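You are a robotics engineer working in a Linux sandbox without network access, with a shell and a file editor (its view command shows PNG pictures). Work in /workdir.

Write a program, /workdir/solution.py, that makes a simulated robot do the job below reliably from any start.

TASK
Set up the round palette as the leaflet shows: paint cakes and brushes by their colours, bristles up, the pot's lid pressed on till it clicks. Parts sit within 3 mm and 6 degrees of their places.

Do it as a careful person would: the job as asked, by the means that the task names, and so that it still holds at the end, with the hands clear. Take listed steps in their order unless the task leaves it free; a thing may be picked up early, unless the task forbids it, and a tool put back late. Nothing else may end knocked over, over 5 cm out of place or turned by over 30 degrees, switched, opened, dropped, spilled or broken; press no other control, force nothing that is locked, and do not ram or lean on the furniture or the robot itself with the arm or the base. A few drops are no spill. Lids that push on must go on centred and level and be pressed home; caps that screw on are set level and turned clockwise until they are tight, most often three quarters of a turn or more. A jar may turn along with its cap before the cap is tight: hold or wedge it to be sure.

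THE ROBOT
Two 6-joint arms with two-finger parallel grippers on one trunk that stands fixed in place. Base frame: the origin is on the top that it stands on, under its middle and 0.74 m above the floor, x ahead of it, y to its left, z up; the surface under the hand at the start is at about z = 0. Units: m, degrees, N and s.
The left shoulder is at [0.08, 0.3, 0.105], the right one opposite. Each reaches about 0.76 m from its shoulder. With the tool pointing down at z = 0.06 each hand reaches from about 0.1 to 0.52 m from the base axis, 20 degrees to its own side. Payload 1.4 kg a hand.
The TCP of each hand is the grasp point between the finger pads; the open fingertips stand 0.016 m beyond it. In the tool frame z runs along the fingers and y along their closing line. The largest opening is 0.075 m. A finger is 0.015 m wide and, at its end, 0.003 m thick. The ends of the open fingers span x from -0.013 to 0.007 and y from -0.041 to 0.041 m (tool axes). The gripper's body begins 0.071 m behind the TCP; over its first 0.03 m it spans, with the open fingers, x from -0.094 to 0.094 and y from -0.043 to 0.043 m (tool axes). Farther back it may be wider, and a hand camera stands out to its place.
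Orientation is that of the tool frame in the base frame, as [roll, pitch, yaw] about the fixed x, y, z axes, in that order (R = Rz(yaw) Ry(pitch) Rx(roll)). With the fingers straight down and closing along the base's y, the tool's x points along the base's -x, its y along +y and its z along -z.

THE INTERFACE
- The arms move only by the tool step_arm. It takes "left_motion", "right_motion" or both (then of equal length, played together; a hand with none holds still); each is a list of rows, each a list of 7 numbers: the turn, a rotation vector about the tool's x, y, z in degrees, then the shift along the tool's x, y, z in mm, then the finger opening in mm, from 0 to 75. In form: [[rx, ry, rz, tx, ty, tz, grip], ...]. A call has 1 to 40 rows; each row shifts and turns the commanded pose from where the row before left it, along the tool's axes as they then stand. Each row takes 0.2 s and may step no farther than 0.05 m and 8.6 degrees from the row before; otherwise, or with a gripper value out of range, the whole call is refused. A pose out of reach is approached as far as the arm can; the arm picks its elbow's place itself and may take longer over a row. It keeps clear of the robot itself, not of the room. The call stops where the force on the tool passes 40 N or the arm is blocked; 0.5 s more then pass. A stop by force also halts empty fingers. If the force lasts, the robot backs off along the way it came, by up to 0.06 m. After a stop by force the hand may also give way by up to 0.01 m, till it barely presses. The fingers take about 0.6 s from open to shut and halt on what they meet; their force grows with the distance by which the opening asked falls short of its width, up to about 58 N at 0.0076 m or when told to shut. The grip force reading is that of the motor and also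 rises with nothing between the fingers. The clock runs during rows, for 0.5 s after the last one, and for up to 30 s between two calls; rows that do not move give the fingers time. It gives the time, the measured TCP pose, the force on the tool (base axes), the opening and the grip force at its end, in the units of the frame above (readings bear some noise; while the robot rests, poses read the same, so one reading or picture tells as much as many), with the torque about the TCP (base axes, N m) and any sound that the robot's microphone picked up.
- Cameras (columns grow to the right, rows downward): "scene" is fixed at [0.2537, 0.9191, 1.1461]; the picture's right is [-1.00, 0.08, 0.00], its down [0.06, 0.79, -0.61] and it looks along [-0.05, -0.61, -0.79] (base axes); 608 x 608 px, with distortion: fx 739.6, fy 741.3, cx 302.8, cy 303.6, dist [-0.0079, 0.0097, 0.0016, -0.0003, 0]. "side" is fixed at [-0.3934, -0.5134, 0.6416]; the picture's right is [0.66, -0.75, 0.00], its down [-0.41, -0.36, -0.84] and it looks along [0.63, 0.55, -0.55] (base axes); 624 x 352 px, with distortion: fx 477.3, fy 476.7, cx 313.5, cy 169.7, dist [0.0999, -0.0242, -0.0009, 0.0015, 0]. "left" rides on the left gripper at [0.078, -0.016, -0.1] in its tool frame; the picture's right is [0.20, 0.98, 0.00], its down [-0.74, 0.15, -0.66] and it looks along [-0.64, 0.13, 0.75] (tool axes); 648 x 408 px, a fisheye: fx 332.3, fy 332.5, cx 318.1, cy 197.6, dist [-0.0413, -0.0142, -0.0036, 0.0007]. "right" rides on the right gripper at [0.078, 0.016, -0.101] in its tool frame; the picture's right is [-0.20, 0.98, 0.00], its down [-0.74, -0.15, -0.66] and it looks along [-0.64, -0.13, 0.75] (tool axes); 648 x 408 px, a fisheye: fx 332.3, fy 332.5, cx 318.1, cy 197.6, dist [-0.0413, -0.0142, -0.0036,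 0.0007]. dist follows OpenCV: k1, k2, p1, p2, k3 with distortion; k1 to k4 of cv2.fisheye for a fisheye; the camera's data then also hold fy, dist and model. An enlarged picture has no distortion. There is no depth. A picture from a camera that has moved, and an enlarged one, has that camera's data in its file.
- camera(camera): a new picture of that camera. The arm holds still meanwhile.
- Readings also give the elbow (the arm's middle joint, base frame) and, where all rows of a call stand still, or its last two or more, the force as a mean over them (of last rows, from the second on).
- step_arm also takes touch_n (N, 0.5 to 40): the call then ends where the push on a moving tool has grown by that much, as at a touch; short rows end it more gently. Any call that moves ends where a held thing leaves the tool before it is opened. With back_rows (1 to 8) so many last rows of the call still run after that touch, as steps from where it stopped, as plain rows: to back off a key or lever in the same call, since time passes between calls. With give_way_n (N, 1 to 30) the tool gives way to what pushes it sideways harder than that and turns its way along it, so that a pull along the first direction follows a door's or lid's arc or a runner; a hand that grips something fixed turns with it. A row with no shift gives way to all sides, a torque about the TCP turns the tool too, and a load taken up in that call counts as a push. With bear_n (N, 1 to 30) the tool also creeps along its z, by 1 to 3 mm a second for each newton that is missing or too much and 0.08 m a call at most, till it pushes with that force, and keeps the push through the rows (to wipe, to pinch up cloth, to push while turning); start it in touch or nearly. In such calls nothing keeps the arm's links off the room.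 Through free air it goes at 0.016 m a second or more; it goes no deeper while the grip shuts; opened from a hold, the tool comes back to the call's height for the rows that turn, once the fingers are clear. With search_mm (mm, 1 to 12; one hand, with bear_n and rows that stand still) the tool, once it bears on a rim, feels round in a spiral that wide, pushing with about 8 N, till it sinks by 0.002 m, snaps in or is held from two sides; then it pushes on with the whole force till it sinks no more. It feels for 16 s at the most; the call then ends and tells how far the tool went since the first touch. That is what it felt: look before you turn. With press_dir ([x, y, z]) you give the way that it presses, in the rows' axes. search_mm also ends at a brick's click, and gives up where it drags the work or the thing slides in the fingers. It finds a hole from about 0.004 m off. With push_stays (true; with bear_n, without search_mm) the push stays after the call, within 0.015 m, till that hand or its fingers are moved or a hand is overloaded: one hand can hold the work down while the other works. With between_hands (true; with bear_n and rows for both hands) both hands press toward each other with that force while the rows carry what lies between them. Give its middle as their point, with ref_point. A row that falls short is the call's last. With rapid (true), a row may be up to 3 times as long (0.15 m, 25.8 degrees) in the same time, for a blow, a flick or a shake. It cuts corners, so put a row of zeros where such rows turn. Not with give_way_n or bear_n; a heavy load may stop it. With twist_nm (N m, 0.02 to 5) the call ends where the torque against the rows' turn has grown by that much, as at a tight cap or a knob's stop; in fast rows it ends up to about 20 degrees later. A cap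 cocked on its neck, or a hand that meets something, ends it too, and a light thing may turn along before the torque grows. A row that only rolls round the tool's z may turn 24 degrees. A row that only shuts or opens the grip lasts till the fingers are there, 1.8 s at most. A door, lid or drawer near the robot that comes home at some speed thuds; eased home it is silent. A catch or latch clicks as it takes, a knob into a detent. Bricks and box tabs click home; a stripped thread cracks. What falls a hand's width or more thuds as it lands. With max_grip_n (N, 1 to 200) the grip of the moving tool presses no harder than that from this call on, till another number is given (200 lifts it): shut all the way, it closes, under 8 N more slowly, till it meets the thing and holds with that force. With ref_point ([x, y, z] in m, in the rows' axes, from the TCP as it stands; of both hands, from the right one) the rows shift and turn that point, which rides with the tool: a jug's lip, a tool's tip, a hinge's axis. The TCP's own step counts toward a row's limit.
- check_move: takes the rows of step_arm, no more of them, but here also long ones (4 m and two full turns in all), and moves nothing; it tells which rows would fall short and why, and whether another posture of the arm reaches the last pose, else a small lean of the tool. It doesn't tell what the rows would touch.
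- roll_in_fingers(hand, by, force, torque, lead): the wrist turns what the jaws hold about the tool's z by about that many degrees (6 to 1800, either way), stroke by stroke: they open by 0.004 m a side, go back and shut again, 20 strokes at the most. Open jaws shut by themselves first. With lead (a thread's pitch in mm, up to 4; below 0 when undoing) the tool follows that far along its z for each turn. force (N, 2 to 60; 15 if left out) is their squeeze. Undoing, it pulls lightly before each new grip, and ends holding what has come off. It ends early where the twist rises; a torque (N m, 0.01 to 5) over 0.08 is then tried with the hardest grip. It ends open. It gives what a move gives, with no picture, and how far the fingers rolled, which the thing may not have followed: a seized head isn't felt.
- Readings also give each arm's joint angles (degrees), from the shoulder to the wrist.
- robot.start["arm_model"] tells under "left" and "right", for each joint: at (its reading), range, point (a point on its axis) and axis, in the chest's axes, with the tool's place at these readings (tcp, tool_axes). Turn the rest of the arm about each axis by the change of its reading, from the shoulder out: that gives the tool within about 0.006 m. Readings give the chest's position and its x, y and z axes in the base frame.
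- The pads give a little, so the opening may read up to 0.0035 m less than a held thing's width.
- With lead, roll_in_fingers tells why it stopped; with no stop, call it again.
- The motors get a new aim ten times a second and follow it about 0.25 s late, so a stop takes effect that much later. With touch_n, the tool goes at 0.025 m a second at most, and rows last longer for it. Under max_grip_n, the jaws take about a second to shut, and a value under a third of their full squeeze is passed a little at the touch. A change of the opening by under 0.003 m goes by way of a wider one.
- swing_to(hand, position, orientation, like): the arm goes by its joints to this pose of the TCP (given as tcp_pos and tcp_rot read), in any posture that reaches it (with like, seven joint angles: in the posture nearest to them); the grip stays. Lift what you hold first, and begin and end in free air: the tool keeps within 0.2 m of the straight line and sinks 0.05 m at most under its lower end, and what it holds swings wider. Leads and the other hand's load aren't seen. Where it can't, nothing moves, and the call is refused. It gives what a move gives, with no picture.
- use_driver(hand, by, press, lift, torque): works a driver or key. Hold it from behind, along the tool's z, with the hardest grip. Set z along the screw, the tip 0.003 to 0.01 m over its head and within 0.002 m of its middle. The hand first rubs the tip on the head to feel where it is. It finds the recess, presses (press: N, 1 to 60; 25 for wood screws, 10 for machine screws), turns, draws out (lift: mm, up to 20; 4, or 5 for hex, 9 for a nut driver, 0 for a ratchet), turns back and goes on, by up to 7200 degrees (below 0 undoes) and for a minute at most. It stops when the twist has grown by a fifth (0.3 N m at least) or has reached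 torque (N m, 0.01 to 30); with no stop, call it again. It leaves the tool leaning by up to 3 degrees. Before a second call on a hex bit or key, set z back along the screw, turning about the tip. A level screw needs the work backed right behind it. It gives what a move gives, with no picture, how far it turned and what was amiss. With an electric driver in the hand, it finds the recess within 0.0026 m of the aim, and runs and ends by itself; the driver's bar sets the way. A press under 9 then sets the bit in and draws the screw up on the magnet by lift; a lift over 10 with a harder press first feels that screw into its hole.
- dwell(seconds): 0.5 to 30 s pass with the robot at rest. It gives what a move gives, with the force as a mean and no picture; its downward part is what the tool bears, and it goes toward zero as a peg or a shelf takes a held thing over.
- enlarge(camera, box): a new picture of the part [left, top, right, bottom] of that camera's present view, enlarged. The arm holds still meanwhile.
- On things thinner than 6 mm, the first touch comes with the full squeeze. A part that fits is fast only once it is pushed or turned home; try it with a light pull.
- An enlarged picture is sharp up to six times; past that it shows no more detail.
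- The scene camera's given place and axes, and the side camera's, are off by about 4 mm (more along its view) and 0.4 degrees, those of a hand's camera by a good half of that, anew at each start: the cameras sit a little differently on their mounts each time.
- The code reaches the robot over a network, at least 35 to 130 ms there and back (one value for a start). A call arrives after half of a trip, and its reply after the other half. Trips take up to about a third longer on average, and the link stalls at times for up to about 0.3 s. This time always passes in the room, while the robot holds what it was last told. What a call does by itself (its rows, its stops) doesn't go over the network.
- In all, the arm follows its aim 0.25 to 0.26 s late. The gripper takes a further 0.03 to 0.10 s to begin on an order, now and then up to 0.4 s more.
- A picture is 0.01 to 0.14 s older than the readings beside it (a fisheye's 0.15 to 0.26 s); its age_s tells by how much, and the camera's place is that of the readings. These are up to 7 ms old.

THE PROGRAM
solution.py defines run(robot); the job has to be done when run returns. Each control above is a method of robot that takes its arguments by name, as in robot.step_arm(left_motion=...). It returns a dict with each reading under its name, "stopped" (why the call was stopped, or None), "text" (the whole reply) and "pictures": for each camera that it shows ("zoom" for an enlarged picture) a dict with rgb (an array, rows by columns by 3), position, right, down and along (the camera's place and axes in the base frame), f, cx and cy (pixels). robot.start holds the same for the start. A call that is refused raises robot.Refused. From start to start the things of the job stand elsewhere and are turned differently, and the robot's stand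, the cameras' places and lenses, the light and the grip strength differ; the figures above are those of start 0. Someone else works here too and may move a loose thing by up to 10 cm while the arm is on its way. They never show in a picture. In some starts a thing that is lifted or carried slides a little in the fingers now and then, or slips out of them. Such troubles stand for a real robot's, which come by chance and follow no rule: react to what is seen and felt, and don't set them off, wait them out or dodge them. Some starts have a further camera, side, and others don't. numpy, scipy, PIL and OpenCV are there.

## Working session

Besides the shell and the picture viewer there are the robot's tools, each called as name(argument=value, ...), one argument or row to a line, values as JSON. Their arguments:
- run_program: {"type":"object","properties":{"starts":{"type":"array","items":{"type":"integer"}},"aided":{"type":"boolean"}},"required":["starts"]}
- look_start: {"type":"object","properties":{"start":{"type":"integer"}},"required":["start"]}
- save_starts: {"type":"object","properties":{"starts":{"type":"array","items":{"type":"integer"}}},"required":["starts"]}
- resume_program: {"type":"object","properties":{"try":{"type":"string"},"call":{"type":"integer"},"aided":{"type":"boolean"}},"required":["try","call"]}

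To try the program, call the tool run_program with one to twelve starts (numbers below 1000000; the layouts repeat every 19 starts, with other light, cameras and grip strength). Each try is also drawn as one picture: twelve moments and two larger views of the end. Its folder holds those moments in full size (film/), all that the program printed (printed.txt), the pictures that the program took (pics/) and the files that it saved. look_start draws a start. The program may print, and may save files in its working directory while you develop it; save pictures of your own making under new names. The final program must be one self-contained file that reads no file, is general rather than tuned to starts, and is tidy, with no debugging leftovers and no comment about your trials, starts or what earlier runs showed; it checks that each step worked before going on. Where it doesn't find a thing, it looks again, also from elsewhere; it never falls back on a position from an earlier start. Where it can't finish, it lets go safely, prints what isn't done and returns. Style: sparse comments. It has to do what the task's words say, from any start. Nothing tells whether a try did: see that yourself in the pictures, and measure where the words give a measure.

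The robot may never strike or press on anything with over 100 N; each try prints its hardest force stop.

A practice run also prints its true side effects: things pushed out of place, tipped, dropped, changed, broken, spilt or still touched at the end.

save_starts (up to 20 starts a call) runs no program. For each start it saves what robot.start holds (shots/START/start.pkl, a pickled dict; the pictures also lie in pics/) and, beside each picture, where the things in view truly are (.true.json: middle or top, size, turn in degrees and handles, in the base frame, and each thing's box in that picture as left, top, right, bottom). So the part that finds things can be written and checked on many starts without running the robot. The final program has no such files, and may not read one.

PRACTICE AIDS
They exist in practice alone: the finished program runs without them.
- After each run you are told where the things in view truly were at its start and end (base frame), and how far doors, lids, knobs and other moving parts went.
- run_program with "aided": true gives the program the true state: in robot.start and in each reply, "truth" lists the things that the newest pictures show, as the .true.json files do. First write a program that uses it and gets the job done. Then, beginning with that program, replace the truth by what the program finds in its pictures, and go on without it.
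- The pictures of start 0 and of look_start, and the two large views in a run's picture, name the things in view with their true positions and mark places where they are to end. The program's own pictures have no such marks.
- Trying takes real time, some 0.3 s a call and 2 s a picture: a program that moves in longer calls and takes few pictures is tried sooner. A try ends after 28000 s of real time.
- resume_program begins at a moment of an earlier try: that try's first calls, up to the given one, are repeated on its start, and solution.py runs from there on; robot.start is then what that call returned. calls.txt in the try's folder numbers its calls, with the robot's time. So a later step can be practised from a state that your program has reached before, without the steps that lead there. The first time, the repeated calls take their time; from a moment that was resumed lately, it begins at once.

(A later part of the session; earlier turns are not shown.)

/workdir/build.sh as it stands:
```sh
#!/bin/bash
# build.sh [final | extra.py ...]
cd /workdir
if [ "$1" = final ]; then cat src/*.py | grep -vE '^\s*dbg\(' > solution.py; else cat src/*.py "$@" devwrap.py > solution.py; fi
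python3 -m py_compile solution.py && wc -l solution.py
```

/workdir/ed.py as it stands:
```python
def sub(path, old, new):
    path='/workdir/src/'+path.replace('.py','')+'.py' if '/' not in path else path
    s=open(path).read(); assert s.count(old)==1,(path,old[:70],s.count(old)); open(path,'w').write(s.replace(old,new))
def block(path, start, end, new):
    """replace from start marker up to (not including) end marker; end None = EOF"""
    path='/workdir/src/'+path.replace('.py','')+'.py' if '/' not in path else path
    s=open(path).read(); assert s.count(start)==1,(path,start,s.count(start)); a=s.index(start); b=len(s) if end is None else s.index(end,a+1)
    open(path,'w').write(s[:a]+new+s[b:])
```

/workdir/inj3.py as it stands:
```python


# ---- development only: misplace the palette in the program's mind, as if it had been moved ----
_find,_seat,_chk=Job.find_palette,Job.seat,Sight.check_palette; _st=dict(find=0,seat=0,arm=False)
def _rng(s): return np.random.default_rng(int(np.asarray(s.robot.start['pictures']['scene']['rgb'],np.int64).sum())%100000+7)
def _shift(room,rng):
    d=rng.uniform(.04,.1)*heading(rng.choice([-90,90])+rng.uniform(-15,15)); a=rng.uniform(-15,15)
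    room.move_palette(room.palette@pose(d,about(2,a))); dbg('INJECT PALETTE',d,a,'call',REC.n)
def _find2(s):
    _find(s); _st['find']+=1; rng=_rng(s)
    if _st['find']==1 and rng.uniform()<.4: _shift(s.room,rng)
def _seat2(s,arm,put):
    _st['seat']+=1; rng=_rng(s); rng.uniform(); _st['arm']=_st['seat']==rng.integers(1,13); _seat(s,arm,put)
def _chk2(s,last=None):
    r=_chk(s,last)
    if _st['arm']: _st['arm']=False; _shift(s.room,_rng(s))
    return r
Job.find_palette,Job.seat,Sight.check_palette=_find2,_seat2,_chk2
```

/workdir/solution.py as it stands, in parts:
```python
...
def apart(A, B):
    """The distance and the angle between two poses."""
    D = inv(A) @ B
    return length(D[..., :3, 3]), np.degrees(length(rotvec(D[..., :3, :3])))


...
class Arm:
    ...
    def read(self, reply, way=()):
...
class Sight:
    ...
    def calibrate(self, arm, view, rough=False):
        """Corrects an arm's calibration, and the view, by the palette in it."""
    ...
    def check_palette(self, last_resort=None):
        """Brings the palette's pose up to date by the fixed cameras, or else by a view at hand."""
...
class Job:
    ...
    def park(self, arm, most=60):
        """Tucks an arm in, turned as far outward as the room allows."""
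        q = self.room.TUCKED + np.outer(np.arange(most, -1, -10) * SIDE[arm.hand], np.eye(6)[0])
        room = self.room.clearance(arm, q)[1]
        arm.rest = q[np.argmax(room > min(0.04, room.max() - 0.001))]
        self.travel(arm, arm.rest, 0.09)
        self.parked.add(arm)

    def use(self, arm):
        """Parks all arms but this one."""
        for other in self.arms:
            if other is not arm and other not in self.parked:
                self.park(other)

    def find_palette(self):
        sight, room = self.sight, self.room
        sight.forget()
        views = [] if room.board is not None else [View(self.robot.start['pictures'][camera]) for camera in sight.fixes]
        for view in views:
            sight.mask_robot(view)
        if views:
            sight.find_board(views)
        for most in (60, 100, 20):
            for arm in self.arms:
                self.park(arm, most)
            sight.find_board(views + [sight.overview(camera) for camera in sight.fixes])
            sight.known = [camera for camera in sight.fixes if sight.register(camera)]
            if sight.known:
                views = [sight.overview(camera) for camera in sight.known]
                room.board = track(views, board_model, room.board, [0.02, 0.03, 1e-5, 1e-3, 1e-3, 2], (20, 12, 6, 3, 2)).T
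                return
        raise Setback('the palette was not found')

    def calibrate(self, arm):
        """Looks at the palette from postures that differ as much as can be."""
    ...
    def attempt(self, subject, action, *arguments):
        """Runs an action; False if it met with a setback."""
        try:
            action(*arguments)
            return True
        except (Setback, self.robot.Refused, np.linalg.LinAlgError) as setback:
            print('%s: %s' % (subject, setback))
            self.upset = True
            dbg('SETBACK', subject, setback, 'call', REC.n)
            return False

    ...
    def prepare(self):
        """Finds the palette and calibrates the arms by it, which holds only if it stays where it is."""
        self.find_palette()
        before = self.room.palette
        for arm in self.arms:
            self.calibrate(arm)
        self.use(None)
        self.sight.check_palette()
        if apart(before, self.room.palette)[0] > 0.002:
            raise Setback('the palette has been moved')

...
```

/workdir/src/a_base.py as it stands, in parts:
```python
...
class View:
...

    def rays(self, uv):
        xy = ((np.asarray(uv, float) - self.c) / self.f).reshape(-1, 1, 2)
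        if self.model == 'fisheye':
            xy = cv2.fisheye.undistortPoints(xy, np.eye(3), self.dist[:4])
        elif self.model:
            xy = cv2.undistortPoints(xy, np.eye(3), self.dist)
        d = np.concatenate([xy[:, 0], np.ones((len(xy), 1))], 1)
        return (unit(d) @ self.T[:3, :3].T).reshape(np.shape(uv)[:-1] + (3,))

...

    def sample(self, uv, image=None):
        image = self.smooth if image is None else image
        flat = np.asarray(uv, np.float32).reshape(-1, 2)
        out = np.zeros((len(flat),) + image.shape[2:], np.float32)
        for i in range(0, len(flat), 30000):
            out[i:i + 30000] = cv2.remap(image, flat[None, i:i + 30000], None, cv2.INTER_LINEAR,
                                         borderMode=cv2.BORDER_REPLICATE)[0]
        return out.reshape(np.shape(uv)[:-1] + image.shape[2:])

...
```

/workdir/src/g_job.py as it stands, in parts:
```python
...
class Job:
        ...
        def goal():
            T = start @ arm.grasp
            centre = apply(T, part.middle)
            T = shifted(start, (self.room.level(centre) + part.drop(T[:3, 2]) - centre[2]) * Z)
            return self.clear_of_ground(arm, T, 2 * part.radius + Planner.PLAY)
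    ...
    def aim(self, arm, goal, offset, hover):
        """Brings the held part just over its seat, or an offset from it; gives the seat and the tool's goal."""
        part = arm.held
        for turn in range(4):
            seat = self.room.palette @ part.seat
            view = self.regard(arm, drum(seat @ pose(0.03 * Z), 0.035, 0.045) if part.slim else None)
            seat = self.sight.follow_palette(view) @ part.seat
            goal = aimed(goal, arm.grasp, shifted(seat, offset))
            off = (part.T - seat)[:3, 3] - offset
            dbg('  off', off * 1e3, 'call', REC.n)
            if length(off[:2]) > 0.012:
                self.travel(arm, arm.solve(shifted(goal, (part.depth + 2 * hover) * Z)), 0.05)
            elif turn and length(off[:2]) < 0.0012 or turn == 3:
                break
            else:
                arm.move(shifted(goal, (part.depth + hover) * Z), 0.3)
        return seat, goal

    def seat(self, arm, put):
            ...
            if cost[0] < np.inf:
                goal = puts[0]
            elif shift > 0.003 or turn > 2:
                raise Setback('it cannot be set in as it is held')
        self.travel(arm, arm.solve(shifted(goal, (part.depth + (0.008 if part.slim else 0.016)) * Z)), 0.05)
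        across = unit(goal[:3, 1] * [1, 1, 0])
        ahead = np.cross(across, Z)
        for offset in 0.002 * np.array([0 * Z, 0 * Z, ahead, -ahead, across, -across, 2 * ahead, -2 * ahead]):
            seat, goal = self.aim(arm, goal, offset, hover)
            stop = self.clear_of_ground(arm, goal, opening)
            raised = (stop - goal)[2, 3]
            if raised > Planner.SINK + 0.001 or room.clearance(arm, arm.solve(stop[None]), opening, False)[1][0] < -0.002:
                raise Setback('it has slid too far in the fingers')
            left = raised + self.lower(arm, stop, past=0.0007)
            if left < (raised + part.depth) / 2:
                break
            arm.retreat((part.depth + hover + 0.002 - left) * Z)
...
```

```bash
cd /workdir; cat src/c_shapes.py src/d_arm.py
```

```text
# The palette, the board and the parts

BOARD = np.array([0.163, 0.44, 0.012])
FLOOR, RACK = 0.024, 0.022
WELLS = {name: 0.098 * heading(15 + 30 * i) for i, name in enumerate(RING)}
SOCKETS = {'red': np.array([-0.032, -0.052, 0]), 'yellow': np.array([0, -0.052, 0]), 'blue': np.array([0.032, -0.052, 0])}
POT_SEAT, DISH_SEAT = np.array([0.032, 0.014, 0]), np.array([-0.040, 0.014, 0])
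SOCKET_HEIGHT = 0.036
PALETTE_TUBES = [(pose(c), 0.0155, 0.019, 0.006) for c in WELLS.values()] \
    + [(pose(c), 0.0, 0.0108, SOCKET_HEIGHT) for c in SOCKETS.values()] \
    + [(pose(POT_SEAT), 0.0255, 0.030, 0.010), (pose(DISH_SEAT), 0.0215, 0.026, 0.005)]


def palette_model(eye):
    edges = Edges()
    edges.outline(-0.012 * Z, 0.130, 0.012, eye, 'plate', 160, 0.5, 0.0015, (1,))
    for name, c in WELLS.items():
        weight = 0.4 if name == 'white' else 1.0
        edges.circle(c, 0.0064, name, 20, weight)
        edges.circle(c * 0.1224 / 0.098, 0.0042, name, 14, weight)
    for name, c in SOCKETS.items():
        edges.outline(c, 0.0108, SOCKET_HEIGHT, eye, name, 28)
    edges.tubes = PALETTE_TUBES
    return edges


def board_model(eye):
    edges = Edges()
    corners = np.array([[1, 1, 0], [-1, 1, 0], [-1, -1, 0], [1, -1, 0]]) * BOARD
    for a, b in zip(corners, np.roll(corners, -1, 0)):
        out = unit(a + b)
        drop = BOARD[2] * Z if (eye - a) @ out > 0 else 0
        edges.line(a - drop, b - drop, out, 'board', int(length(b - a) / 0.012))
    return edges


class Part:
    """A loose round thing. Its pose has the origin in its underside and z along its axis.

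    Its top has a hollow of radius bore. It belongs at seat on the palette, where it sinks by depth; the
    fingers hold it above the height hold.
    """
    slim = False

    def __init__(self, name, tint, radius, height, bore, seat, depth, hold):
        self.name, self.tint, self.radius, self.height, self.bore = name, tint, radius, height, bore
        self.seat, self.depth, self.hold = pose(seat), depth, hold
        self.painted = height
        self.T = self.last = self.rack = None
        self.placed = self.sure = self.tumbled = self.clicked = False
        self.ghosts = []
        self.tries = 20

    def lose(self):
        self.last = self.centre
        self.T, self.sure, self.placed = None, False, False

    @property
    def ready(self):
        return True

    @property
    def done(self):
        return self.placed

    @property
    def middle(self):
        return self.painted / 2 * Z

    @property
    def centre(self):
        return apply(self.T, self.middle)

    def posed(self, centre, axis):
        """The pose with this centre and axis, and x as far up as can be."""
        axis = unit(axis)
        y = unit(np.cross(axis, Z if abs(axis[2]) < 0.9999 else X))
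        return pose(centre - self.painted / 2 * axis, np.stack([np.cross(y, axis), y, axis], 1))

    def flipped(self, T):
        return self.posed(apply(T, self.middle), -T[:3, 2])

    def drop(self, axis):
        """How far the centre lies above the lowest point."""
        return self.painted / 2 * abs(axis[2]) + self.radius * length(axis[:2])

    def hull(self, T=None, margin=0.0):
        return drum((self.T if T is None else T) @ pose(-margin * Z), self.radius + margin, self.height + 2 * margin)

    def skin(self, eye):
        """Points of its own colour that face the eye."""
        side = ring(16)[ring(16) @ unit(eye * [1, 1, 0] + 1e-9) > 0.5]
        P = [self.radius * side + t * self.painted * Z for t in np.linspace(0.2, 0.85, 7 if self.slim else 3)]
        if not self.slim and not 0 < eye[2] < self.height:
            P += [r * self.radius * ring(16) + (eye[2] > 0) * self.height * Z for r in (0.6, 0.75, 0.9)]
        return np.concatenate(P)

    def model(self, eye):
        edges = Edges()
        edges.outline(0 * Z, self.radius, self.height, eye, self.tint)
        if not 0 < eye[2] < self.height:
            edges.circle((self.height - 0.0003 if eye[2] > 0 else 0.0003) * Z, self.radius - 0.0003, '', 48, 0.4, eye)
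        return edges

    def balls(self):
        n = max(2, int(self.height / 0.012) + 1)
        P = np.concatenate([self.radius * ring(10) + z * Z for z in np.linspace(0, self.height, n)])
        return np.c_[P, np.full(len(P), 0.001)]


class Vessel(Part):
    """A glossy open thing, known best by its rim."""

    def model(self, eye):
        edges = Edges()
        edges.outline(0 * Z, self.radius, self.height, eye, self.tint, 64, 0.5)
        if eye[2] > self.height:
            edges.circle((self.height - 0.0002) * Z, self.bore + 0.0001, '', 64, 0.8)
            edges.circle((self.height - 0.0005) * Z, self.radius - 0.0002, '', 64, 0.3, eye)
        return edges


class Lid(Part):
    def __init__(self, pot):
        super().__init__('lid', 'orange', 0.028, 0.013, 0.016, POT_SEAT + 0.0493 * Z, 0.007, 0.0025)
        self.pot = pot

    @property
    def ready(self):
        return self.pot.placed

    @property
    def done(self):
        return self.placed and self.clicked


class Brush(Part):
    slim = True

    def __init__(self, tint):
        super().__init__(tint + ' brush', tint, 0.006, 0.150, 0.0, SOCKETS[tint], SOCKET_HEIGHT, 0.048)
        self.painted = 0.103

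    def model(self, eye):
        edges = Edges()
        edges.outline(0 * Z, self.radius, 0.099, eye, self.tint, 16, 1.0, 0.0025, (-1,))
        edges.outline(0.106 * Z, 0.0049, 0.020, eye, '', 16, 0.7, 0.0, ())
        radial = ring(24)[ring(24) @ unit(eye * [1, 1, 0]) > 0.5]
        edges.add(0.0052 * radial + self.painted * Z, np.cross(Z, radial), Z, self.tint, 1.0)
        return edges

    @staticmethod
    def head(eye):
        """Points on the ferrule and on the bristles that face the eye, with their colours."""
        out = 0.004 * unit(eye * [1, 1, 0] + 1e-9)
        return [(out + np.outer(np.linspace(a, b, 5), Z), tint) for a, b, tint in ((0.109, 0.121, 'steel'), (0.131, 0.139, 'hair'))]

    def rails(self):
        """Boxes round the rails of the rack, where it has lain."""
        return [(self.rack, np.array([-0.02, -0.023, z - 0.005]), np.array([0.002, 0.023, z + 0.005])) for z in (0.030, 0.099)]

    def balls(self):
        z = np.linspace(self.radius, self.height - self.radius, 24)
        return np.c_[np.outer(z, Z), np.full(len(z), self.radius)]


def kit():
    """The parts, step by step as the leaflet has them."""
    def cakes(names):
        return [Part(name + ' cake', name, 0.015, 0.016, 0.0112, WELLS[name], 0.006, 0.007) for name in names.split()]
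    dish = Vessel('dish', 'slate', 0.021, 0.018, 0.018, DISH_SEAT, 0.005, 0.0065)
    pot = Vessel('pot', 'mint', 0.025, 0.056, 0.022, POT_SEAT, 0.010, 0.036)
    return [cakes('pink red orange yellow'), cakes('green teal blue purple'), cakes('white grey black brown'),
            [dish, pot], [Lid(pot)], [Brush(tint) for tint in ('blue', 'yellow', 'red')]]


# The arms

SIDE = {'left': 1, 'right': -1}
UPPER, FORE, BEND, WRIST = 0.264, 0.2522, 13.77, 0.074
HAND = np.array([0.044, 0.0, 0.1664])
LIMITS = np.array([[-138, -80, 32, -80, -80, -112], [138, 110, 168, 81, 80, 112]])
MASSES = np.array([1.3, 1.0, 0.45, 0.4, 0.7])

# A finger's outline in two convex pieces: x, thickness and z in the tool frame.
FINGER_TIP = np.array([[0.004, 0.002, 0.0158], [-0.007, 0.002, 0.0158], [0.006, 0.0046, 0.003],
                       [0.006, 0.0064, -0.007], [-0.028, 0.0064, -0.007]])
FINGER_ROOT = np.array([[0.006, 0.0064, -0.007], [-0.028, 0.0064, -0.007], [0.008, 0.023, -0.05],
                        [-0.046, 0.02, -0.034], [-0.094, 0.023, -0.06], [0.008, 0.023, -0.075], [-0.094, 0.023, -0.075]])


def chain(q):
    """The tool's pose, the shoulder, elbow, wrist and wrist centre, and the joints' axes, from the arm's base."""
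    q = np.moveaxis(q, -1, 0)
    R0 = about(2, q[0])
    R1 = R0 @ about(1, q[1] + q[2] + q[3])
    R = R1 @ about(0, q[4]) @ about(2, q[5])
    shoulder = 0.02 * R0[..., 0]
    elbow = shoulder + UPPER * (R0 @ about(1, q[1]))[..., 2]
    wrist = elbow + FORE * (R0 @ about(1, q[1] + q[2] - BEND))[..., 2]
    centre = wrist + WRIST * R1[..., 2]
    axes = np.stack([R0[..., 2], R0[..., 1], R0[..., 1], R0[..., 1], R1[..., 0], R[..., 2]], -2)
    return pose(centre + R @ HAND, R), np.stack([shoulder, elbow, wrist, centre], -2), axes


def joints(T):
    """The joint angles for a tool pose; past the arm's reach, those of the stretched arm."""
    centre = T[..., :3, 3] - T[..., :3, :3] @ HAND
    yaw = bearing(centre)
    M = about(2, -yaw) @ T[..., :3, :3]
    pitch = np.degrees(np.arctan2(M[..., 0, 2], M[..., 2, 2])) % 360
    M = about(1, -pitch) @ M
    r = length(centre[..., :2]) - 0.02 - WRIST * np.sin(np.radians(pitch))
    z = centre[..., 2] - WRIST * np.cos(np.radians(pitch))
    fold = np.arccos(np.clip((r * r + z * z - UPPER ** 2 - FORE ** 2) / (2 * UPPER * FORE), -1, 0.97))
    lift = np.degrees(np.arctan2(r, z) - np.arctan2(FORE * np.sin(fold), UPPER + FORE * np.cos(fold)))
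    elbow = np.degrees(fold) + BEND
    return np.stack([yaw, lift, elbow, pitch - lift - elbow, np.degrees(np.arctan2(-M[..., 1, 2], M[..., 2, 2])),
                     np.degrees(np.arctan2(-M[..., 0, 1], M[..., 0, 0]))], -1)


def gravity(q):
    """The torque of the links' weight about each joint."""
    T, points, axes = chain(q)
    shoulder, elbow, wrist, centre = np.moveaxis(points, -2, 0)
    places = np.stack([(shoulder + elbow) / 2, (elbow + wrist) / 2, (wrist + centre) / 2,
                       centre + 0.02 * T[..., :3, 2], apply(T, [-0.036, 0, -0.08])], -2)
    torques = [0 * q[..., 0]]
    for j, pivot in enumerate([shoulder, elbow, wrist, centre, centre]):
        moment = MASSES[j:] @ (places[..., j:, :] - pivot[..., None, :])
        torques.append((np.cross(moment, -9.81 * Z) * axes[..., j + 1, :]).sum(-1))
    return np.stack(torques, -1)


def leeway(q):
    """The degrees left to the nearest joint limit."""
    return np.minimum(q - LIMITS[0], LIMITS[1] - q).min(-1)


def finger_pieces(opening):
    return [np.concatenate([piece * [1, side, 1], piece * [1, 0, 1]]) + side * opening / 2 * Y
            for side in (-1, 1) for piece in (FINGER_TIP, FINGER_ROOT)]


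def finger_model(opening):
    def model(eye):
        edges = Edges()
        for side in (-1, 1):
            def at(x, y, z):
                return x, side * (y + opening / 2), z
            edges.line(at(0.0061, 0.0048, 0.002), at(0.0061, 0.0067, -0.008), side * Y, 'black', 8)
            edges.line(at(0.0063, 0.0099, -0.0185), at(0.0065, 0.0167, -0.035), side * Y, 'black', 10)
            edges.line(at(-0.0102, 0.0004, 0.0114), at(-0.0296, 0.0012, -0.0092), -side * Y, 'black', 16)
            edges.line(at(0.0015, 0.0003, 0.0158), at(-0.005, 0.0003, 0.0158), Z, 'black', 4)
            edges.line(at(0.0025, 0.0005, 0.0158), at(0.0025, 0.0016, 0.0158), Z, 'black', 2, 2.0)
        return edges
    return model


class Calibration:
    """Where the tool and its camera truly are for given readings.

    The rows of the state are the base's pose, the camera's mount, and for each joint its offset, its sag under
    load, its backlash and its scale error.
    """
    USUAL = np.array([[0] * 6, [0] * 6, [0] * 6, [0, 0.05, 0, 0.2, 0.15, 0], [0.1, 0, 0, 0.12, 0.1, 0], [0] * 6])
    SIGMA = np.array([[0.02, 0.015, 0.008, 0.012, 0.015, 0.015], [0.003, 0.003, 0.003, 0.005, 0.005, 0.005],
                      [1, 1, 1, 4, 2.5, 3], [0.01, 0.04, 0.08, 0.15, 0.15, 0.05],
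                      [0.03, 0.02, 0.02, 0.08, 0.08, 0.1], [0.08, 0.15, 0.15, 0.15, 0.15, 0.05]])
    NOISE = np.diag(np.r_[[0.0004] * 3, [0.0015] * 3] ** 2)

    def __init__(self, base, mount):
        self.base, self.mount = base, mount
        self.usual, self.sigma = self.USUAL.copy(), self.SIGMA.copy()
        self.state = self.USUAL.copy()
        self.sightings = []

    @staticmethod
    def loads(q, lash):
        g = gravity(q)
        pressed = np.tanh(g / 0.1)
        pressed[..., 0] = lash
        return np.stack([1 + 0 * q, g, pressed, (q - [0, 30, 100, 50, 0, 0]) / 50], -2)

    def true_base(self, state=None):
        return self.base @ nudge((self.state if state is None else state)[0], np.zeros(3))

    def true_mount(self, state=None):
        return nudge((self.state if state is None else state)[1], np.zeros(3)) @ self.mount

    def true_joints(self, q, lash=0):
        return q + (self.loads(q, lash) * self.state[2:]).sum(-2)

    def set_mount(self, shift):
        self.usual[1, :3] = self.state[1, :3] = shift
        self.sigma[1, :3] = 0.0004

    def add(self, q, lash, lens, camera, centre, spread):
        """Takes in a camera pose measured with a covariance about centre; lens is its pose on the mount."""
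        whiten = np.linalg.inv(np.linalg.cholesky(spread + self.NOISE))
        self.sightings = self.sightings[:12] + self.sightings[12:][-50:] \
            + [(q, self.loads(q, lash), lens @ inv(camera), centre, whiten)]
        q, loads, back, centre, whiten = (np.array(column) for column in zip(*self.sightings))

        def misfit(x):
            state = self.usual + x.reshape(6, 6) * self.sigma
            D = self.true_base(state) @ chain(q + (loads * state[2:]).sum(-2))[0] @ self.true_mount(state) @ back
            d = np.concatenate([(D[:, :3, :3] @ centre[..., None])[..., 0] + D[:, :3, 3] - centre,
                                rotvec(D[:, :3, :3])], 1)
            e = (whiten @ d[..., None])[..., 0]
            return np.r_[(e / (1 + (e / 3) ** 2) ** 0.25).ravel(), x]
        x = least_squares(misfit, ((self.state - self.usual) / self.sigma).ravel(), method='lm', max_nfev=400).x
        self.state = self.usual + x.reshape(6, 6) * self.sigma


class Arm:
    """One arm. Joint angles are as read; poses are true ones."""
    LASH = 0.2

    def __init__(self, robot, hand):
        self.robot, self.hand = robot, hand
        self.base = pose([0.06, 0.3 * SIDE[hand], 0.105])
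        self.gear = None
        self.read(robot.start)
        self.opening = min(self.width, 0.075)
        self.lens = View(robot.start['pictures'][hand])
        self.cal = Calibration(self.base, inv(self.reading) @ self.lens.T)
        self.held = self.grasp = None
        self.berth = 0.0
        self.balked = False
        self.heard = ''
        self.rest = self.q

    def read(self, reply, way=()):
        R = Rotation.from_euler('xyz', reply[self.hand + '_tcp_rot'], degrees=True).as_matrix()
        self.reading = pose(reply[self.hand + '_tcp_pos'], R)
        self.q = joints(inv(self.base) @ self.reading)
        self.width = reply[self.hand + '_gripper_width']
        self.force = np.array(reply[self.hand + '_wrist_force'])
        yaws = np.array([q[0] for q in way] or [self.q[0]])
        gone = np.cumsum(np.abs(np.diff(yaws, prepend=yaws[0])) + 1e-9)
        for yaw in yaws + (self.q[0] - yaws[-1]) * gone / gone[-1]:
            self.gear = yaw if self.gear is None else np.clip(self.gear, yaw - self.LASH, yaw + self.LASH)
        self.lash = (self.gear - self.q[0]) / self.LASH

    @property
    def tool(self):
        return self.forward(self.q, self.lash)

    def forward(self, q, lash=0):
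        return self.cal.true_base() @ chain(self.cal.true_joints(q, lash))[0]

    def solve(self, T, lash=0):
        q = wanted = joints(inv(self.cal.true_base()) @ T)
        for _ in range(2):
            q = q + wanted - self.cal.true_joints(q, lash)
        return q

    def gripper_balls(self, opening):
        """Balls (x, y, z, radius) that cover the gripper with a margin; the fingers come first."""
        balls = []
        for piece, links in ((FINGER_TIP, ((0, 1, 3), (0, 2, 3), (2, 3, 2), (1, 4, 5))),
                             (FINGER_ROOT, ((0, 2, 4), (1, 3, 3), (3, 4, 4), (0, 3, 3), (2, 4, 6)))):
            for a, b, n in links:
                for x, thick, z in np.linspace(piece[a], piece[b], n):
                    margin = 0.06 * (0.0158 - z)
                    balls += [(x, side * (opening / 2 + y), z, margin) for side in (-1, 1) for y in (0, thick)]
        fingers = len(balls)
        balls += [(x, y, -0.086, 0.022) for x, y in grid(np.linspace(-0.08, -0.006, 4), np.linspace(-0.033, 0.033, 3))]
        balls += [(-0.044, 0, z, 0.038) for z in (-0.115, -0.14, -0.166)]
        camera = self.cal.mount[:3, 3] - 0.012 * self.cal.mount[:3, 2]
        balls += [(*camera, 0.024)] + [(*(camera * t + np.array([-0.044, 0, -0.125]) * (1 - t)), 0.012) for t in (0.4, 0.6, 0.8)]
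        return np.array(balls), fingers

    def link_balls(self, q):
        """Balls that cover the links: the upper arm's five, the cranked forearm's five, and the wrist's."""
        _, points, axes = chain(self.cal.true_joints(q))
        shoulder, elbow, wrist, centre = np.moveaxis(points, -2, 0)
        c, s = np.cos(np.radians(BEND)), np.sin(np.radians(BEND))
        crank = wrist - c * (c * (wrist - elbow) + s * np.cross(axes[..., 2, :], wrist - elbow))
        balls = [(shoulder + t * (elbow - shoulder), 0.04) for t in (0.25, 0.45, 0.65, 0.85)] + [(elbow, 0.052)]
        balls += [(crank + t * (wrist - crank), 0.046) for t in (0.08, 0.31, 0.54, 0.77, 1.0)]
        balls += [(centre - t * axes[..., 4, :], 0.042) for t in (0.0, 0.06)] + [(wrist - 0.04 * axes[..., 4, :], 0.036)]
        return apply(self.cal.true_base(), np.stack([b[0] for b in balls], -2)), np.array([b[1] for b in balls])

    def rows(self, way, pace):
        """Rows that follow a way in joint space, starting and ending gently."""
        way = np.concatenate([np.linspace(a, b, int(np.abs(b - a).max()) + 1, endpoint=False)
                              for a, b in zip(way, way[1:])] + [way[-1:]])
        T = chain(way)[0]
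        shift, turn = apart(T[:-1], T[1:])
        cost = np.max([shift / 0.042, turn / 7.5, np.abs(np.diff(way, axis=0)).max(1) / 7.5], 0) / pace + 1e-9
        total = np.r_[0, np.cumsum(cost)]
        n = int(np.ceil(total[-1] + 2 * min(1.0, total[-1])))
        speed = np.minimum(np.minimum(np.arange(n) + 1, n - np.arange(n)) / 3, 1)
        marks = np.r_[0, np.cumsum(speed)] / speed.sum() * total[-1]
        T = chain(np.stack([np.interp(marks, total, column) for column in way.T], 1))[0]
        D = inv(T[:-1]) @ T[1:]
        return np.c_[np.degrees(rotvec(D[:, :3, :3])), D[:, :3, 3] * 1000, np.full(n, self.opening * 1000)].tolist()

    def still(self, n):
        return [[0, 0, 0, 0, 0, 0, float(self.opening * 1000)]] * n

    def step(self, rows, way=(), **options):
        reply = self.robot.step_arm(**{self.hand + '_motion': rows}, **options)
        self.read(reply, () if reply['stopped'] else way)
        self.balked = "the robot's body" in reply['text']
        self.heard += str(reply.get('heard') or '')
        return reply

    def follow(self, way, pace=1.0):
        way = np.concatenate([[self.q], way])
        rows = self.rows(way, pace) + self.still(2)
        for i in range(0, len(rows), 40):
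            reply = self.step(rows[i:i + 40], way if i + 40 >= len(rows) else ())
            if reply['stopped']:
                raise Setback(reply['stopped'])

    def line(self, A, B):
        n = 1 + int(apart(A, B)[0] / 0.01)
        return self.solve(np.array([between(A, B, t) for t in np.arange(1, n + 1) / n]))

    def move(self, T, pace=0.4, within=None):
        """Goes straight to a pose; with within (m), corrects till it is that near."""
        for attempt in range(4):
            way = self.line(self.tool, T)
            swing = way[-1, 0] - self.gear
            way[-1] = self.solve(T, self.lash if abs(swing) < 0.05 else -np.sign(swing))
            if leeway(way).min() < -3:
                raise Setback('out of reach')
            self.follow(way, pace)
            shift, turn = apart(self.tool, T)
            if within is None or (shift < within and turn < 0.6):
                break

    def retreat(self, shift):
        """Goes straight by a shift, or by as much of it as the joints allow."""
        way = self.line(self.tool, shifted(self.tool, shift))
        way = way[np.cumprod(leeway(way) > -3) > 0]
        if len(way):
            self.follow(way, 0.3)

    def nudge(self, shift):
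        """Shifts the commanded pose a little, whatever holds the tool up; gives why it was stopped, if it was."""
        row = [0, 0, 0, *(1000 * shift @ self.tool[:3, :3]).tolist(), float(self.opening * 1000)]
        return self.step([row] + self.still(2))['stopped']

    def heard_click(self):
        return 'snap' in self.heard or 'click' in self.heard

    def grip(self, opening, force=None):
        self.opening = min(opening, 0.075)
        return self.step(self.still(2), **({'max_grip_n': force} if force else {}))

    def holds(self):
        return self.held is not None and self.width > min(2 * self.held.radius, self.held.height) - 0.005
```

```bash
cd /workdir; cat src/f_spot.py; cat ed.py
```

```text
# Finding the parts

class Finder:
    """Finds and follows parts in pictures."""

    def __init__(self, room):
        self.room = room

    def visible(self, part, T, view):
        """The points of a part's skin that a view shows, and their share."""
        P = apply(T, part.skin(apply(inv(T), view.eye)))
        keep = view.shows(P)
        keep[keep] = ~hidden(P[keep], view.eye, self.room.tubes(part))
        return P[keep], keep.mean()

    def witnesses(self, part, T, views, least=0.6):
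        """The views that show a pose best."""
        views = [view for view in views if self.visible(part, T, view)[1] > least]
        return sorted(views, key=lambda view: length(view.eye - T[:3, 3]) / view.f[0])[:5]

    def light(self, view, centre, radius):
        """How much brighter the ground round a thing is than usual, as a logarithm."""
        P = centre + np.concatenate([(radius + r) * ring(24) for r in (0.012, 0.02, 0.03)])
        P[:, 2] = self.room.level(P)
        P = P[view.shows(P)]
        off = tone(view.sample(view.project(P))) - tone(ground_tints(P))
        good = length(off[:, :2]) < 0.035
        return max(np.percentile(off[good, 2], 65), -0.3) if good.sum() > 5 else 0.0

    def colour(self, part, T, views):
        """The tone of what the views show at a pose."""
        tones = []
        for view in views:
            P = self.visible(part, T, view)[0]
            if len(P) > 3:
                seen = tone(view.sample(view.project(P)))
                lit = np.median(seen[seen[:, 2] >= np.median(seen[:, 2])], 0)
                tones.append(lit - [0, 0, self.light(view, apply(T, part.middle), part.radius)])
        return np.median(tones, 0) if tones else np.ones(3)

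    def mismatch(self, part, T, views):
        """How unlike the part's colour that is; infinite where it fits another missing part of its shape better."""
        seen = self.colour(part, T, views)
        rivals = [other.tint for other in self.room.parts if other.T is None and other.radius == part.radius]
        own = unlike(seen, part.tint)
        return own if all(own <= unlike(seen, tint) for tint in rivals) else np.inf

    def baldness(self, brush, T, views):
        """How unlike a ferrule and bristles the head of a brush at a pose looks."""
        offs = []
        for view in views:
            for P, tint in brush.head(apply(inv(T), view.eye)):
                P = apply(T, P)
                P = P[view.shows(P) & ~hidden(P, view.eye, self.room.tubes(brush))]
                if len(P) > 2:
                    offs.append(min(np.median(unlike(tone(view.sample(view.project(P))), tint, 1.2)), 4))
        return np.mean(offs) if offs else 1.5

    def fit(self, part, views, T, sigma, reaches):
        slack = 0.0007 if len(views) > 1 else 1e-6
        return track(views, part.model, T, sigma, reaches, self.room.tubes(part), part.middle, np.eye(3), slack=slack)

    def stood(self, part, T):
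        """The pose at rest on level ground that T is close to, if there is one: a brush lies, all else stands."""
        centre = apply(T, part.middle)
        axis = unit(T[:3, 2] * [1, 1, 0]) if part.slim else Z * np.sign(T[2, 2])
        heights = np.array([0, BOARD[2], RACK if part.slim else FLOOR]) + part.drop(axis)
        z = heights[np.abs(heights - centre[2]).argmin()]
        if angle(T[:3, 2], axis) < (3 if part.slim else 12) and abs(centre[2] - z) < 0.0045:
            return part.posed(np.r_[centre[:2], z], axis)
        return None

    def refine(self, part, views, T, reaches=(8, 5, 3, 2)):
        """Fits a part's pose from one that is nearly right."""
        fit = self.fit(part, views, T, [0.006, 0.006, 0.007 if part.slim else 0.003, 8, 8, 8], reaches)
        if part.slim and self.baldness(part, part.flipped(fit.T), views) < self.baldness(part, fit.T, views):
            fit = self.fit(part, views, part.flipped(fit.T), [0.006, 0.006, 0.003, 8, 8, 8], reaches)
        rest = self.stood(part, fit.T)
        if rest is not None:
            other = self.fit(part, views, rest, [0.004, 0.004, 0.0005, 0.01, 0.01, 4], (4, 3, 2))
            if other.share > fit.share - 0.1:
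                fit = other
        fit.T = part.posed(apply(fit.T, part.middle), fit.T[:3, 2])
        return fit

    def settle(self, part, views, spot, axes):
        """The best fit of a part that lies about at a spot with its axis along one of the axes."""
        def start(axis):
            return part.posed(np.r_[spot[:2], max(spot[2], self.room.level(spot) + part.drop(axis))], axis)
        reaches = (16, 11, 7, 4, 3)
        fits = [] if part.slim else [self.fit(part, views, start(Z), [0.01, 0.01, 0.0005, 0.01, 0.01, 1], reaches)]
        for axis in axes:
            if not (fits and fits[0].share > 0.75 and self.stood(part, fits[0].T) is not None):
                fits.append(self.fit(part, views, start(axis), [0.01, 0.01, 0.008, 25, 25, 25], reaches))
        best = max(fits, key=lambda fit: fit.share)
        return self.refine(part, views, best.T, (4, 3, 2))

    def unclaimed(self, part, view):
        """The part of a picture that shows neither the robot, nor a socket, nor another known part."""
        free = view.free.copy()
        for T, inner, radius, height in self.room.tubes(part):
            if not inner:
                view.blank(free, drum(T, radius, height, 12), 1)
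        return free

    def landings(self, part):
        """Where a part's centre would be had it fallen straight down: on the ground, on another part or in its socket."""
        if part.last is None:
            return []
        if part.slim:
            seat = apply(self.room.palette @ part.seat, part.middle)
            return [seat] if length((seat - part.last)[:2]) < 0.02 else []
        below = np.r_[part.last[:2], self.room.level(part.last)]
        return [spot + part.middle for spot in [below] + self.room.perches(part, part.last)]

    def hints(self, part, views):
        """The places that most have a part's colour and size, each with the axes that it may have there."""
        step = 0.003
        xs, ys = np.arange(-0.05, 0.68, step), self.room.board[1, 3] + np.arange(-0.6, 0.62, step)
        P = grid(xs, ys, [0])
        P[:, 2] = self.room.level(P) + (0.011 if part.slim else part.middle[2])
        like, weight = np.zeros((2, len(P)), np.float32)
        for view in views:
            uv = view.project(P)
            keep = np.flatnonzero((view.sample(uv, self.unclaimed(part, view)) > 0) & (view.depth(P) > 0.02))
            w = np.minimum(view.f[0] * (view.eye[2] - P[keep, 2]) / length(P[keep] - view.eye) ** 2 / 1000, 1.5) ** 2
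            like[keep] += w * np.exp(-unlike(tone(view.sample(uv[keep])), part.tint) ** 2 / 8)
            weight[keep] += w
        like = (like / (weight + 0.05)).reshape(len(xs), -1)
        K = grid(*[np.arange(-24, 25) * step] * 2, [0]).reshape(49, 49, 3)
        if part.slim:
            axes = [[axis, -axis] for axis in ring(48)[:24]]
            edges = [np.maximum(np.abs(K @ axis) - part.middle[2], np.abs(K @ np.cross(Z, axis)) - part.radius) for axis, _ in axes]
        else:
            axes = [[Z] + [unit(out + Z * rise) for rise in (1.4, 0.01) for out in ring(8)]]
            edges = [length(K) - part.radius]
        scores = []
        for edge in edges:
            inside, outside = edge < 0, (edge > 0.006) & (edge < 0.016)
            kernel = inside / inside.sum() - 0.8 * outside / outside.sum()
            scores.append(cv2.filter2D(like, -1, kernel, borderType=cv2.BORDER_CONSTANT).ravel())
        score, which = np.max(scores, 0), np.argmax(scores, 0)
        score[np.minimum(self.room.thing_gap(P, part), self.room.stand_gap(P)) < 0.002] = 0
        least = max(0.1, 0.4 * score.max())
        for spot in self.landings(part):
            yield spot, [Z] if part.slim else axes[0]
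        for _ in range(4):
            k = score.argmax()
            if score[k] > least:
                yield P[k], axes[which[k]]
            score[length(P - P[k]) < max(1.5 * part.radius, part.middle[2])] = 0

    def doubt(self, part, T):
        """How hard it is to believe that a part has come to rest at a pose."""
        room, centre = self.room, apply(T, part.middle)
        if min(room.thing_gap(centre, part), room.stand_gap(centre)) < -0.002:
            return np.inf
        hull = part.hull(T)
        support = max([room.level(hull).max()] + [top[2] for top in room.perches(part, centre)])
        afloat = (hull[:, 2] - room.level(hull)).min() if part.slim else centre[2] - part.drop(T[:3, 2]) - support
        sunk = room.level(hull).min() - hull[:, 2].min()
        doubt = 30 * max(afloat - (0.013 if part.slim else 0.005), sunk - 0.004, 0)
        around = centre + (part.radius + part.middle[2]) * ring(12)
        propped = np.ptp(room.level(around)) > 0 or room.level(centre) == FLOOR or room.thing_gap(around, part).min() < 0.005
        if not propped and 15 < angle(T[:3, 2], Z) % 90 < 75:
            doubt += 0.25
        if part.last is not None and length((centre - part.last)[:2]) > 0.16:
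            doubt += 0.1
        return doubt + 0.25 * sum(length(centre - ghost) < 0.02 for ghost in part.ghosts)

    def find(self, part, views, least=0.45):
        """Looks for a part anywhere in the views, and notes its pose if it is there."""
        found = []
        for spot, axes in self.hints(part, views):
            near = self.witnesses(part, part.posed(spot, axes[0]), views)
            if near and unlike(self.colour(part, part.posed(spot, axes[0]), near), part.tint) < 5:
                fit = self.settle(part, near, spot, axes)
                if fit.count > 25 and self.witnesses(part, fit.T, near, 0.65):
                    found.append((fit.share - 0.1 * self.mismatch(part, fit.T, near) - self.doubt(part, fit.T), fit.T))
        score, T = max(found, key=lambda entry: entry[0], default=(0, None))
        if score > least:
            self.note(part, T)
        dbg('found' if score > least else 'unfound', part.name, T is not None and (apply(T, part.middle), 'tilt %.0f' % angle(T[:3, 2], Z)), ['%.2f' % f[0] for f in found], len(views))
        return score > least

    def note(self, part, T):
        part.T = T
        if part.slim and not part.tumbled and abs(part.centre[2] - part.radius - RACK) < 0.0045:
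            part.rack = T

    def confirm(self, part, view):
        """Refits a part in a close view, keeping its height and tilt unless it rather stands; False if it is not there."""
        def fit(T):
            return self.fit(part, [view], T, [0.005, 0.005, 0.0009, 0.5, 0.5, 3], (12, 8, 5, 3, 2))
        best = fit(part.T)
        if best.share < 0.6:
            starts = list(shifted(part.T, 0.008 * ring(6)))
            if not part.slim and angle(part.T[:3, 2], Z) < 45:
                starts.append(pose([*apply(best.T, part.middle)[:2], self.room.level(part.centre)]))
            other = max(map(fit, starts), key=lambda entry: entry.share)
            best = other if other.share > best.share + 0.15 else best
        colour = unlike(self.colour(part, best.T, [view]), part.tint, 0.7)
        dbg('  confirm', part.name, '%.2f' % best.share, 'colour %.1f' % colour, (apply(best.T, part.middle) - part.centre) * 1e3, '%.1f' % angle(best.T[:3, 2], part.T[:3, 2]))
        if best.share < 0.4 or colour > 4:
            return False
        self.note(part, best.T)
        return True

    def seated(self, part, view):
        """Whether a view, anchored to the palette, shows a part in its seat."""
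        seat = self.room.palette @ part.seat
        fit = self.fit(part, [view], seat, [0.003, 0.003, 0.001, 2, 2, 2], (8, 5, 3, 2))
        shift, tilt = length(apply(fit.T, part.middle) - apply(seat, part.middle)), angle(fit.T[:3, 2], Z)
        colour = unlike(self.colour(part, fit.T, [view]), part.tint, 0.7)
        dbg('  seated', part.name, '%.2f %d' % (fit.share, fit.count), (apply(fit.T, part.middle) - apply(seat, part.middle)) * 1e3, 'tilt %.1f colour %.1f' % (tilt, colour), 'call', REC.n)
        bald = part.slim and self.baldness(part, fit.T, [view]) > 2
        return fit.share > 0.45 and fit.count > 10 and colour < 4 and shift < 0.0028 and tilt < 5 and not bald

    @staticmethod
    def hollowness(part, T, view):
        """How clearly a view shows the ring round the hollow of a part's top at a pose."""
        def step(centre, radius):
            P = centre + np.multiply.outer(radius + np.array([-0.0005, 0.0005]), ring(144))
            logs = np.log(view.sample(view.project(apply(T, P))).sum(-1) + 30)
            return np.median(np.abs((logs[1] - logs[0]).reshape(-1, 6).mean(1)))
        shifts = np.linspace(-0.001, 0.001, 5)
        return max(step(centre, part.bore + more) - step(centre, part.bore + more - 0.002)
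                   for centre in grid(shifts, shifts, [part.height - 0.0005]) for more in (-0.0004, 0, 0.0004))

    def held(self, arm, view):
        """Measures how a part lies in the fingers; False if the view does not show it there."""
        part, tool = arm.held, arm.tool

        def fit(slide, shift, turn, reaches):
            grasp = nudge(np.array([slide[0], 0, slide[1], 0, np.radians(slide[2]), 0]), 0.01 * Z) @ arm.grasp
            return track([view], part.model, tool @ grasp, [shift, 0.0015, shift, 0.5, turn, 0.5], reaches, (),
                         apply(inv(grasp), 0.01 * Z), tool[:3, :3])

        def merit(entry):
            return entry.share - min(35 * apart(tool @ arm.grasp, entry.T)[0], 0.13)
        narrow, wide = (6, 4, 3, 2), (12, 8, 5, 3, 2)
        best = fit((0, 0, 0), 0.0015, 1, wide)
        small = grid([-0.003, 0, 0.003], [-0.003, 0, 0.003, 0.006], [0]), 0.0015, 2, narrow
        large = grid([-0.006, 0, 0.006], [0, 0.008], [-20, 0, 20]), 0.005, 12, wide
        for enough, (slides, *freedom) in ((0.85, small), (0.7, large)):
            if best.share < enough:
                fits = [fit(slide, *freedom) for slide in slides]
                best = max([best] + [entry for entry in fits if entry.share > 0.5], key=merit)
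        dbg('  held %.2f' % best.share, motion(arm.grasp, inv(tool) @ best.T, 0.01 * Z) * ([1e3] * 3 + [57.3] * 3), arm.width)
        if best.share > 0.35:
            arm.grasp = inv(tool) @ best.T
        part.T = tool @ arm.grasp
        return best.share > 0.35
def sub(path, old, new):
    path='/workdir/src/'+path.replace('.py','')+'.py' if '/' not in path else path
    s=open(path).read(); assert s.count(old)==1,(path,old[:70],s.count(old)); open(path,'w').write(s.replace(old,new))
def block(path, start, end, new):
    """replace from start marker up to (not including) end marker; end None = EOF"""
    path='/workdir/src/'+path.replace('.py','')+'.py' if '/' not in path else path
    s=open(path).read(); assert s.count(start)==1,(path,start,s.count(start)); a=s.index(start); b=len(s) if end is None else s.index(end,a+1)
    open(path,'w').write(s[:a]+new+s[b:])
```

```bash
cd /workdir; cp -r src old/s018 2>/dev/null; python3 - <<'E'
from ed import *
sub('g_job','''    def find_palette(self):
        sight, room = self.sight, self.room
''','''    def find_palette(self):
        """Finds the board and the palette; gives how far the arms were turned out to let the fixed cameras see it."""
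        sight, room = self.sight, self.room
''')
sub('g_job','''(20, 12, 6, 3, 2)).T
                return
''','''(20, 12, 6, 3, 2)).T
                return most
''')
sub('g_job','''        self.find_palette()
        before = self.room.palette
        for arm in self.arms:
            self.calibrate(arm)
        self.use(None)
        self.sight.check_palette()
        if apart(before, self.room.palette)[0] > 0.002:
''','''        most = self.find_palette()
        before = self.room.palette
        for arm in self.arms:
            self.calibrate(arm)
            self.park(arm, most)
        if not self.sight.check_palette() or apart(before, self.room.palette)[0] > 0.002:
''')
sub('g_job','np.linalg.LinAlgError) as','ValueError) as')
E
sed -i 's/_find(s); _st/r=_find(s); _st/; s/    if _st\[.find.\]==1 and rng.uniform()<.4: _shift(s.room,rng)/&\n    return r/' inj3.py; sed -n 8,14p inj3.py
./build.sh final; cat > unused.py <<'E'
import ast,re,collections
src=open('solution.py').read(); tree=ast.parse(src)
loads=collections.Counter(); 
for n in ast.walk(tree):
    if isinstance(n,ast.Name) and isinstance(n.ctx,ast.Load): loads[n.id]+=1
    if isinstance(n,ast.Attribute) and isinstance(n.ctx,ast.Load): loads[n.attr]+=1
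for n in ast.walk(tree):
    if isinstance(n,(ast.FunctionDef,ast.ClassDef)) and not loads[n.name] and not n.name.startswith('__'): print('def',n.name,n.lineno)
    if isinstance(n,ast.Attribute) and isinstance(n.ctx,ast.Store) and not loads[n.attr]: print('attr',n.attr,n.lineno)
    if isinstance(n,ast.Name) and isinstance(n.ctx,ast.Store) and not loads[n.id] and n.id!='_': print('name',n.id,n.lineno)
    if isinstance(n,ast.FunctionDef):
        L={m.id for m in ast.walk(n) if isinstance(m,ast.Name) and isinstance(m.ctx,ast.Load)}
        for m in ast.walk(n):
            if isinstance(m,ast.Name) and isinstance(m.ctx,ast.Store) and m.id not in L and m.id!='_': print('local',n.name,m.id,m.lineno)
        for a in n.args.args:
            if a.arg not in L and a.arg!='self': print('arg',n.name,a.arg)
print(max(len(l) for l in src.split('\n')), [i+1 for i,l in enumerate(src.split('\n')) if len(l)>130])
E
python3 unused.py; grep -n -E "dbg|REC\b|truth|open\(" solution.py; python3 -m pyflakes solution.py 2>&1 | head
```

```text
    room.move_palette(room.palette@pose(d,about(2,a))); dbg('INJECT PALETTE',d,a,'call',REC.n)
def _find2(s):
    r=_find(s); _st['find']+=1; rng=_rng(s)
    if _st['find']==1 and rng.uniform()<.4: _shift(s.room,rng)
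    return r
def _seat2(s,arm,put):
    _st['seat']+=1; rng=_rng(s); rng.uniform(); _st['arm']=_st['seat']==rng.integers(1,13); _seat(s,arm,put)
2196 solution.py
def run 2191
def on_level 178
arg model eye
local move attempt 806
local seat seat 2005
136 [537, 921, 1579, 2140]
python3.13: No module named pyflakes
```

```bash
cd /workdir; python3 - <<'E'
from ed import *
block('a_base','    def rays(self, uv):','    def sample(self','')
sub('d_arm','for attempt in range(4):','for _ in range(4):')
sub('g_job','''or an offset from it; gives the seat and the tool's goal."""''','''or an offset from it; gives the tool's goal."""''')
sub('g_job','        return seat, goal\n','        return goal\n')
sub('g_job','seat, goal = self.aim(','goal = self.aim(')
E
grep -n "rays\|on_level" *.py | grep -v solution | head -5; ./build.sh final; python3 unused.py; awk 'length>122{print FILENAME": "FNR": "$0}' src/*.py | grep -v "dbg("
```

```text
2183 solution.py
def run 2178
arg model eye
136 [524, 908, 1566, 2127]
src/a_base.py: 80:     return P @ np.swapaxes(T[..., :3, :3], -1, -2) + (T[..., :3, 3] if P.ndim == 1 or T.ndim == 2 else T[..., None, :3, 3])
src/b_vision.py: 128:     return s[k] + 0.25 * np.clip((a - c) / np.minimum(a - 2 * b + c, -1e-9), -1, 1), np.clip((clear[i, k] - 0.008) / 0.03, 0, 1)
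src/c_shapes.py: 158:         return [(out + np.outer(np.linspace(a, b, 5), Z), tint) for a, b, tint in ((0.109, 0.121, 'steel'), (0.131, 0.139, 'hair'))]
src/c_shapes.py: 162:         return [(self.rack, np.array([-0.02, -0.023, z - 0.005]), np.array([0.002, 0.023, z + 0.005])) for z in (0.030, 0.099)]
src/d_arm.py: 198:         balls += [(*camera, 0.024)] + [(*(camera * t + np.array([-0.044, 0, -0.125]) * (1 - t)), 0.012) for t in (0.4, 0.6, 0.8)]
src/e_room.py: 62:         return self.board @ pose([0.186, 0, -BOARD[2]], about(1, 24)), np.array([0, -0.225, 0]), np.array([0.3, 0.225, 0.34])
src/e_room.py: 84:             gaps += [drum_gap(P, foot, 0.046, 0.13), box_gap(P, foot, np.array([-0.04, -0.103, 0]), np.array([0.04, 0.103, 0.012]))]
src/e_room.py: 105:         """For each set of joint angles, the room left to the ground and to all else, with the other arm parked or as now."""
src/e_room.py: 118:                 gaps.append(ball_gap(np.concatenate([P[:, fingers:], links], 1), np.r_[radii[fingers:], sizes], Q, others) - 0.02)
src/e_room.py: 123:         tips = np.array([[-0.01, y, -0.015, 0.034] for y in (-0.025, 0.025)] + [[-0.04, y, -0.05, 0.04] for y in (-0.03, 0.03)])
src/e_room.py: 157:             across = np.concatenate([np.linspace(a, b, 2 + int(np.abs(b - a).max() / 2.5)) for a, b in zip(corners, corners[1:])])
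src/f_spot.py: 135:             edges = [np.maximum(np.abs(K @ axis) - part.middle[2], np.abs(K @ np.cross(Z, axis)) - part.radius) for axis, _ in axes]
src/f_spot.py: 166:         propped = np.ptp(room.level(around)) > 0 or room.level(centre) == FLOOR or room.thing_gap(around, part).min() < 0.005
src/f_spot.py: 194:         """Refits a part in a close view, keeping its height and tilt unless it rather stands; False if it is not there."""
src/g_job.py: 91:         for (more, aside, margin), arm in itertools.product(((0, 0.2, 0.025), (0.06, 0.7, 0.02), (0.2, 0.7, 0.012)), arms):
src/g_job.py: 113:         stops = [(x, side * y, 0) for side in (-1, 1) for x, y in ((-0.13, 0.2), (0.1, 0.22), (0.08, 0.44), (-0.12, 0.44))]
src/g_job.py: 214:             if length(part.centre - centre) > 0.01 or self.room.clearance(arm, arm.solve(pick[None]), but=part)[1][0] < -0.002:
src/g_job.py: 453:             return [part for part in parts if not (self.finder.witnesses(part, part.T, [view], 0.5) and self.finder.seated(part, view))]
```

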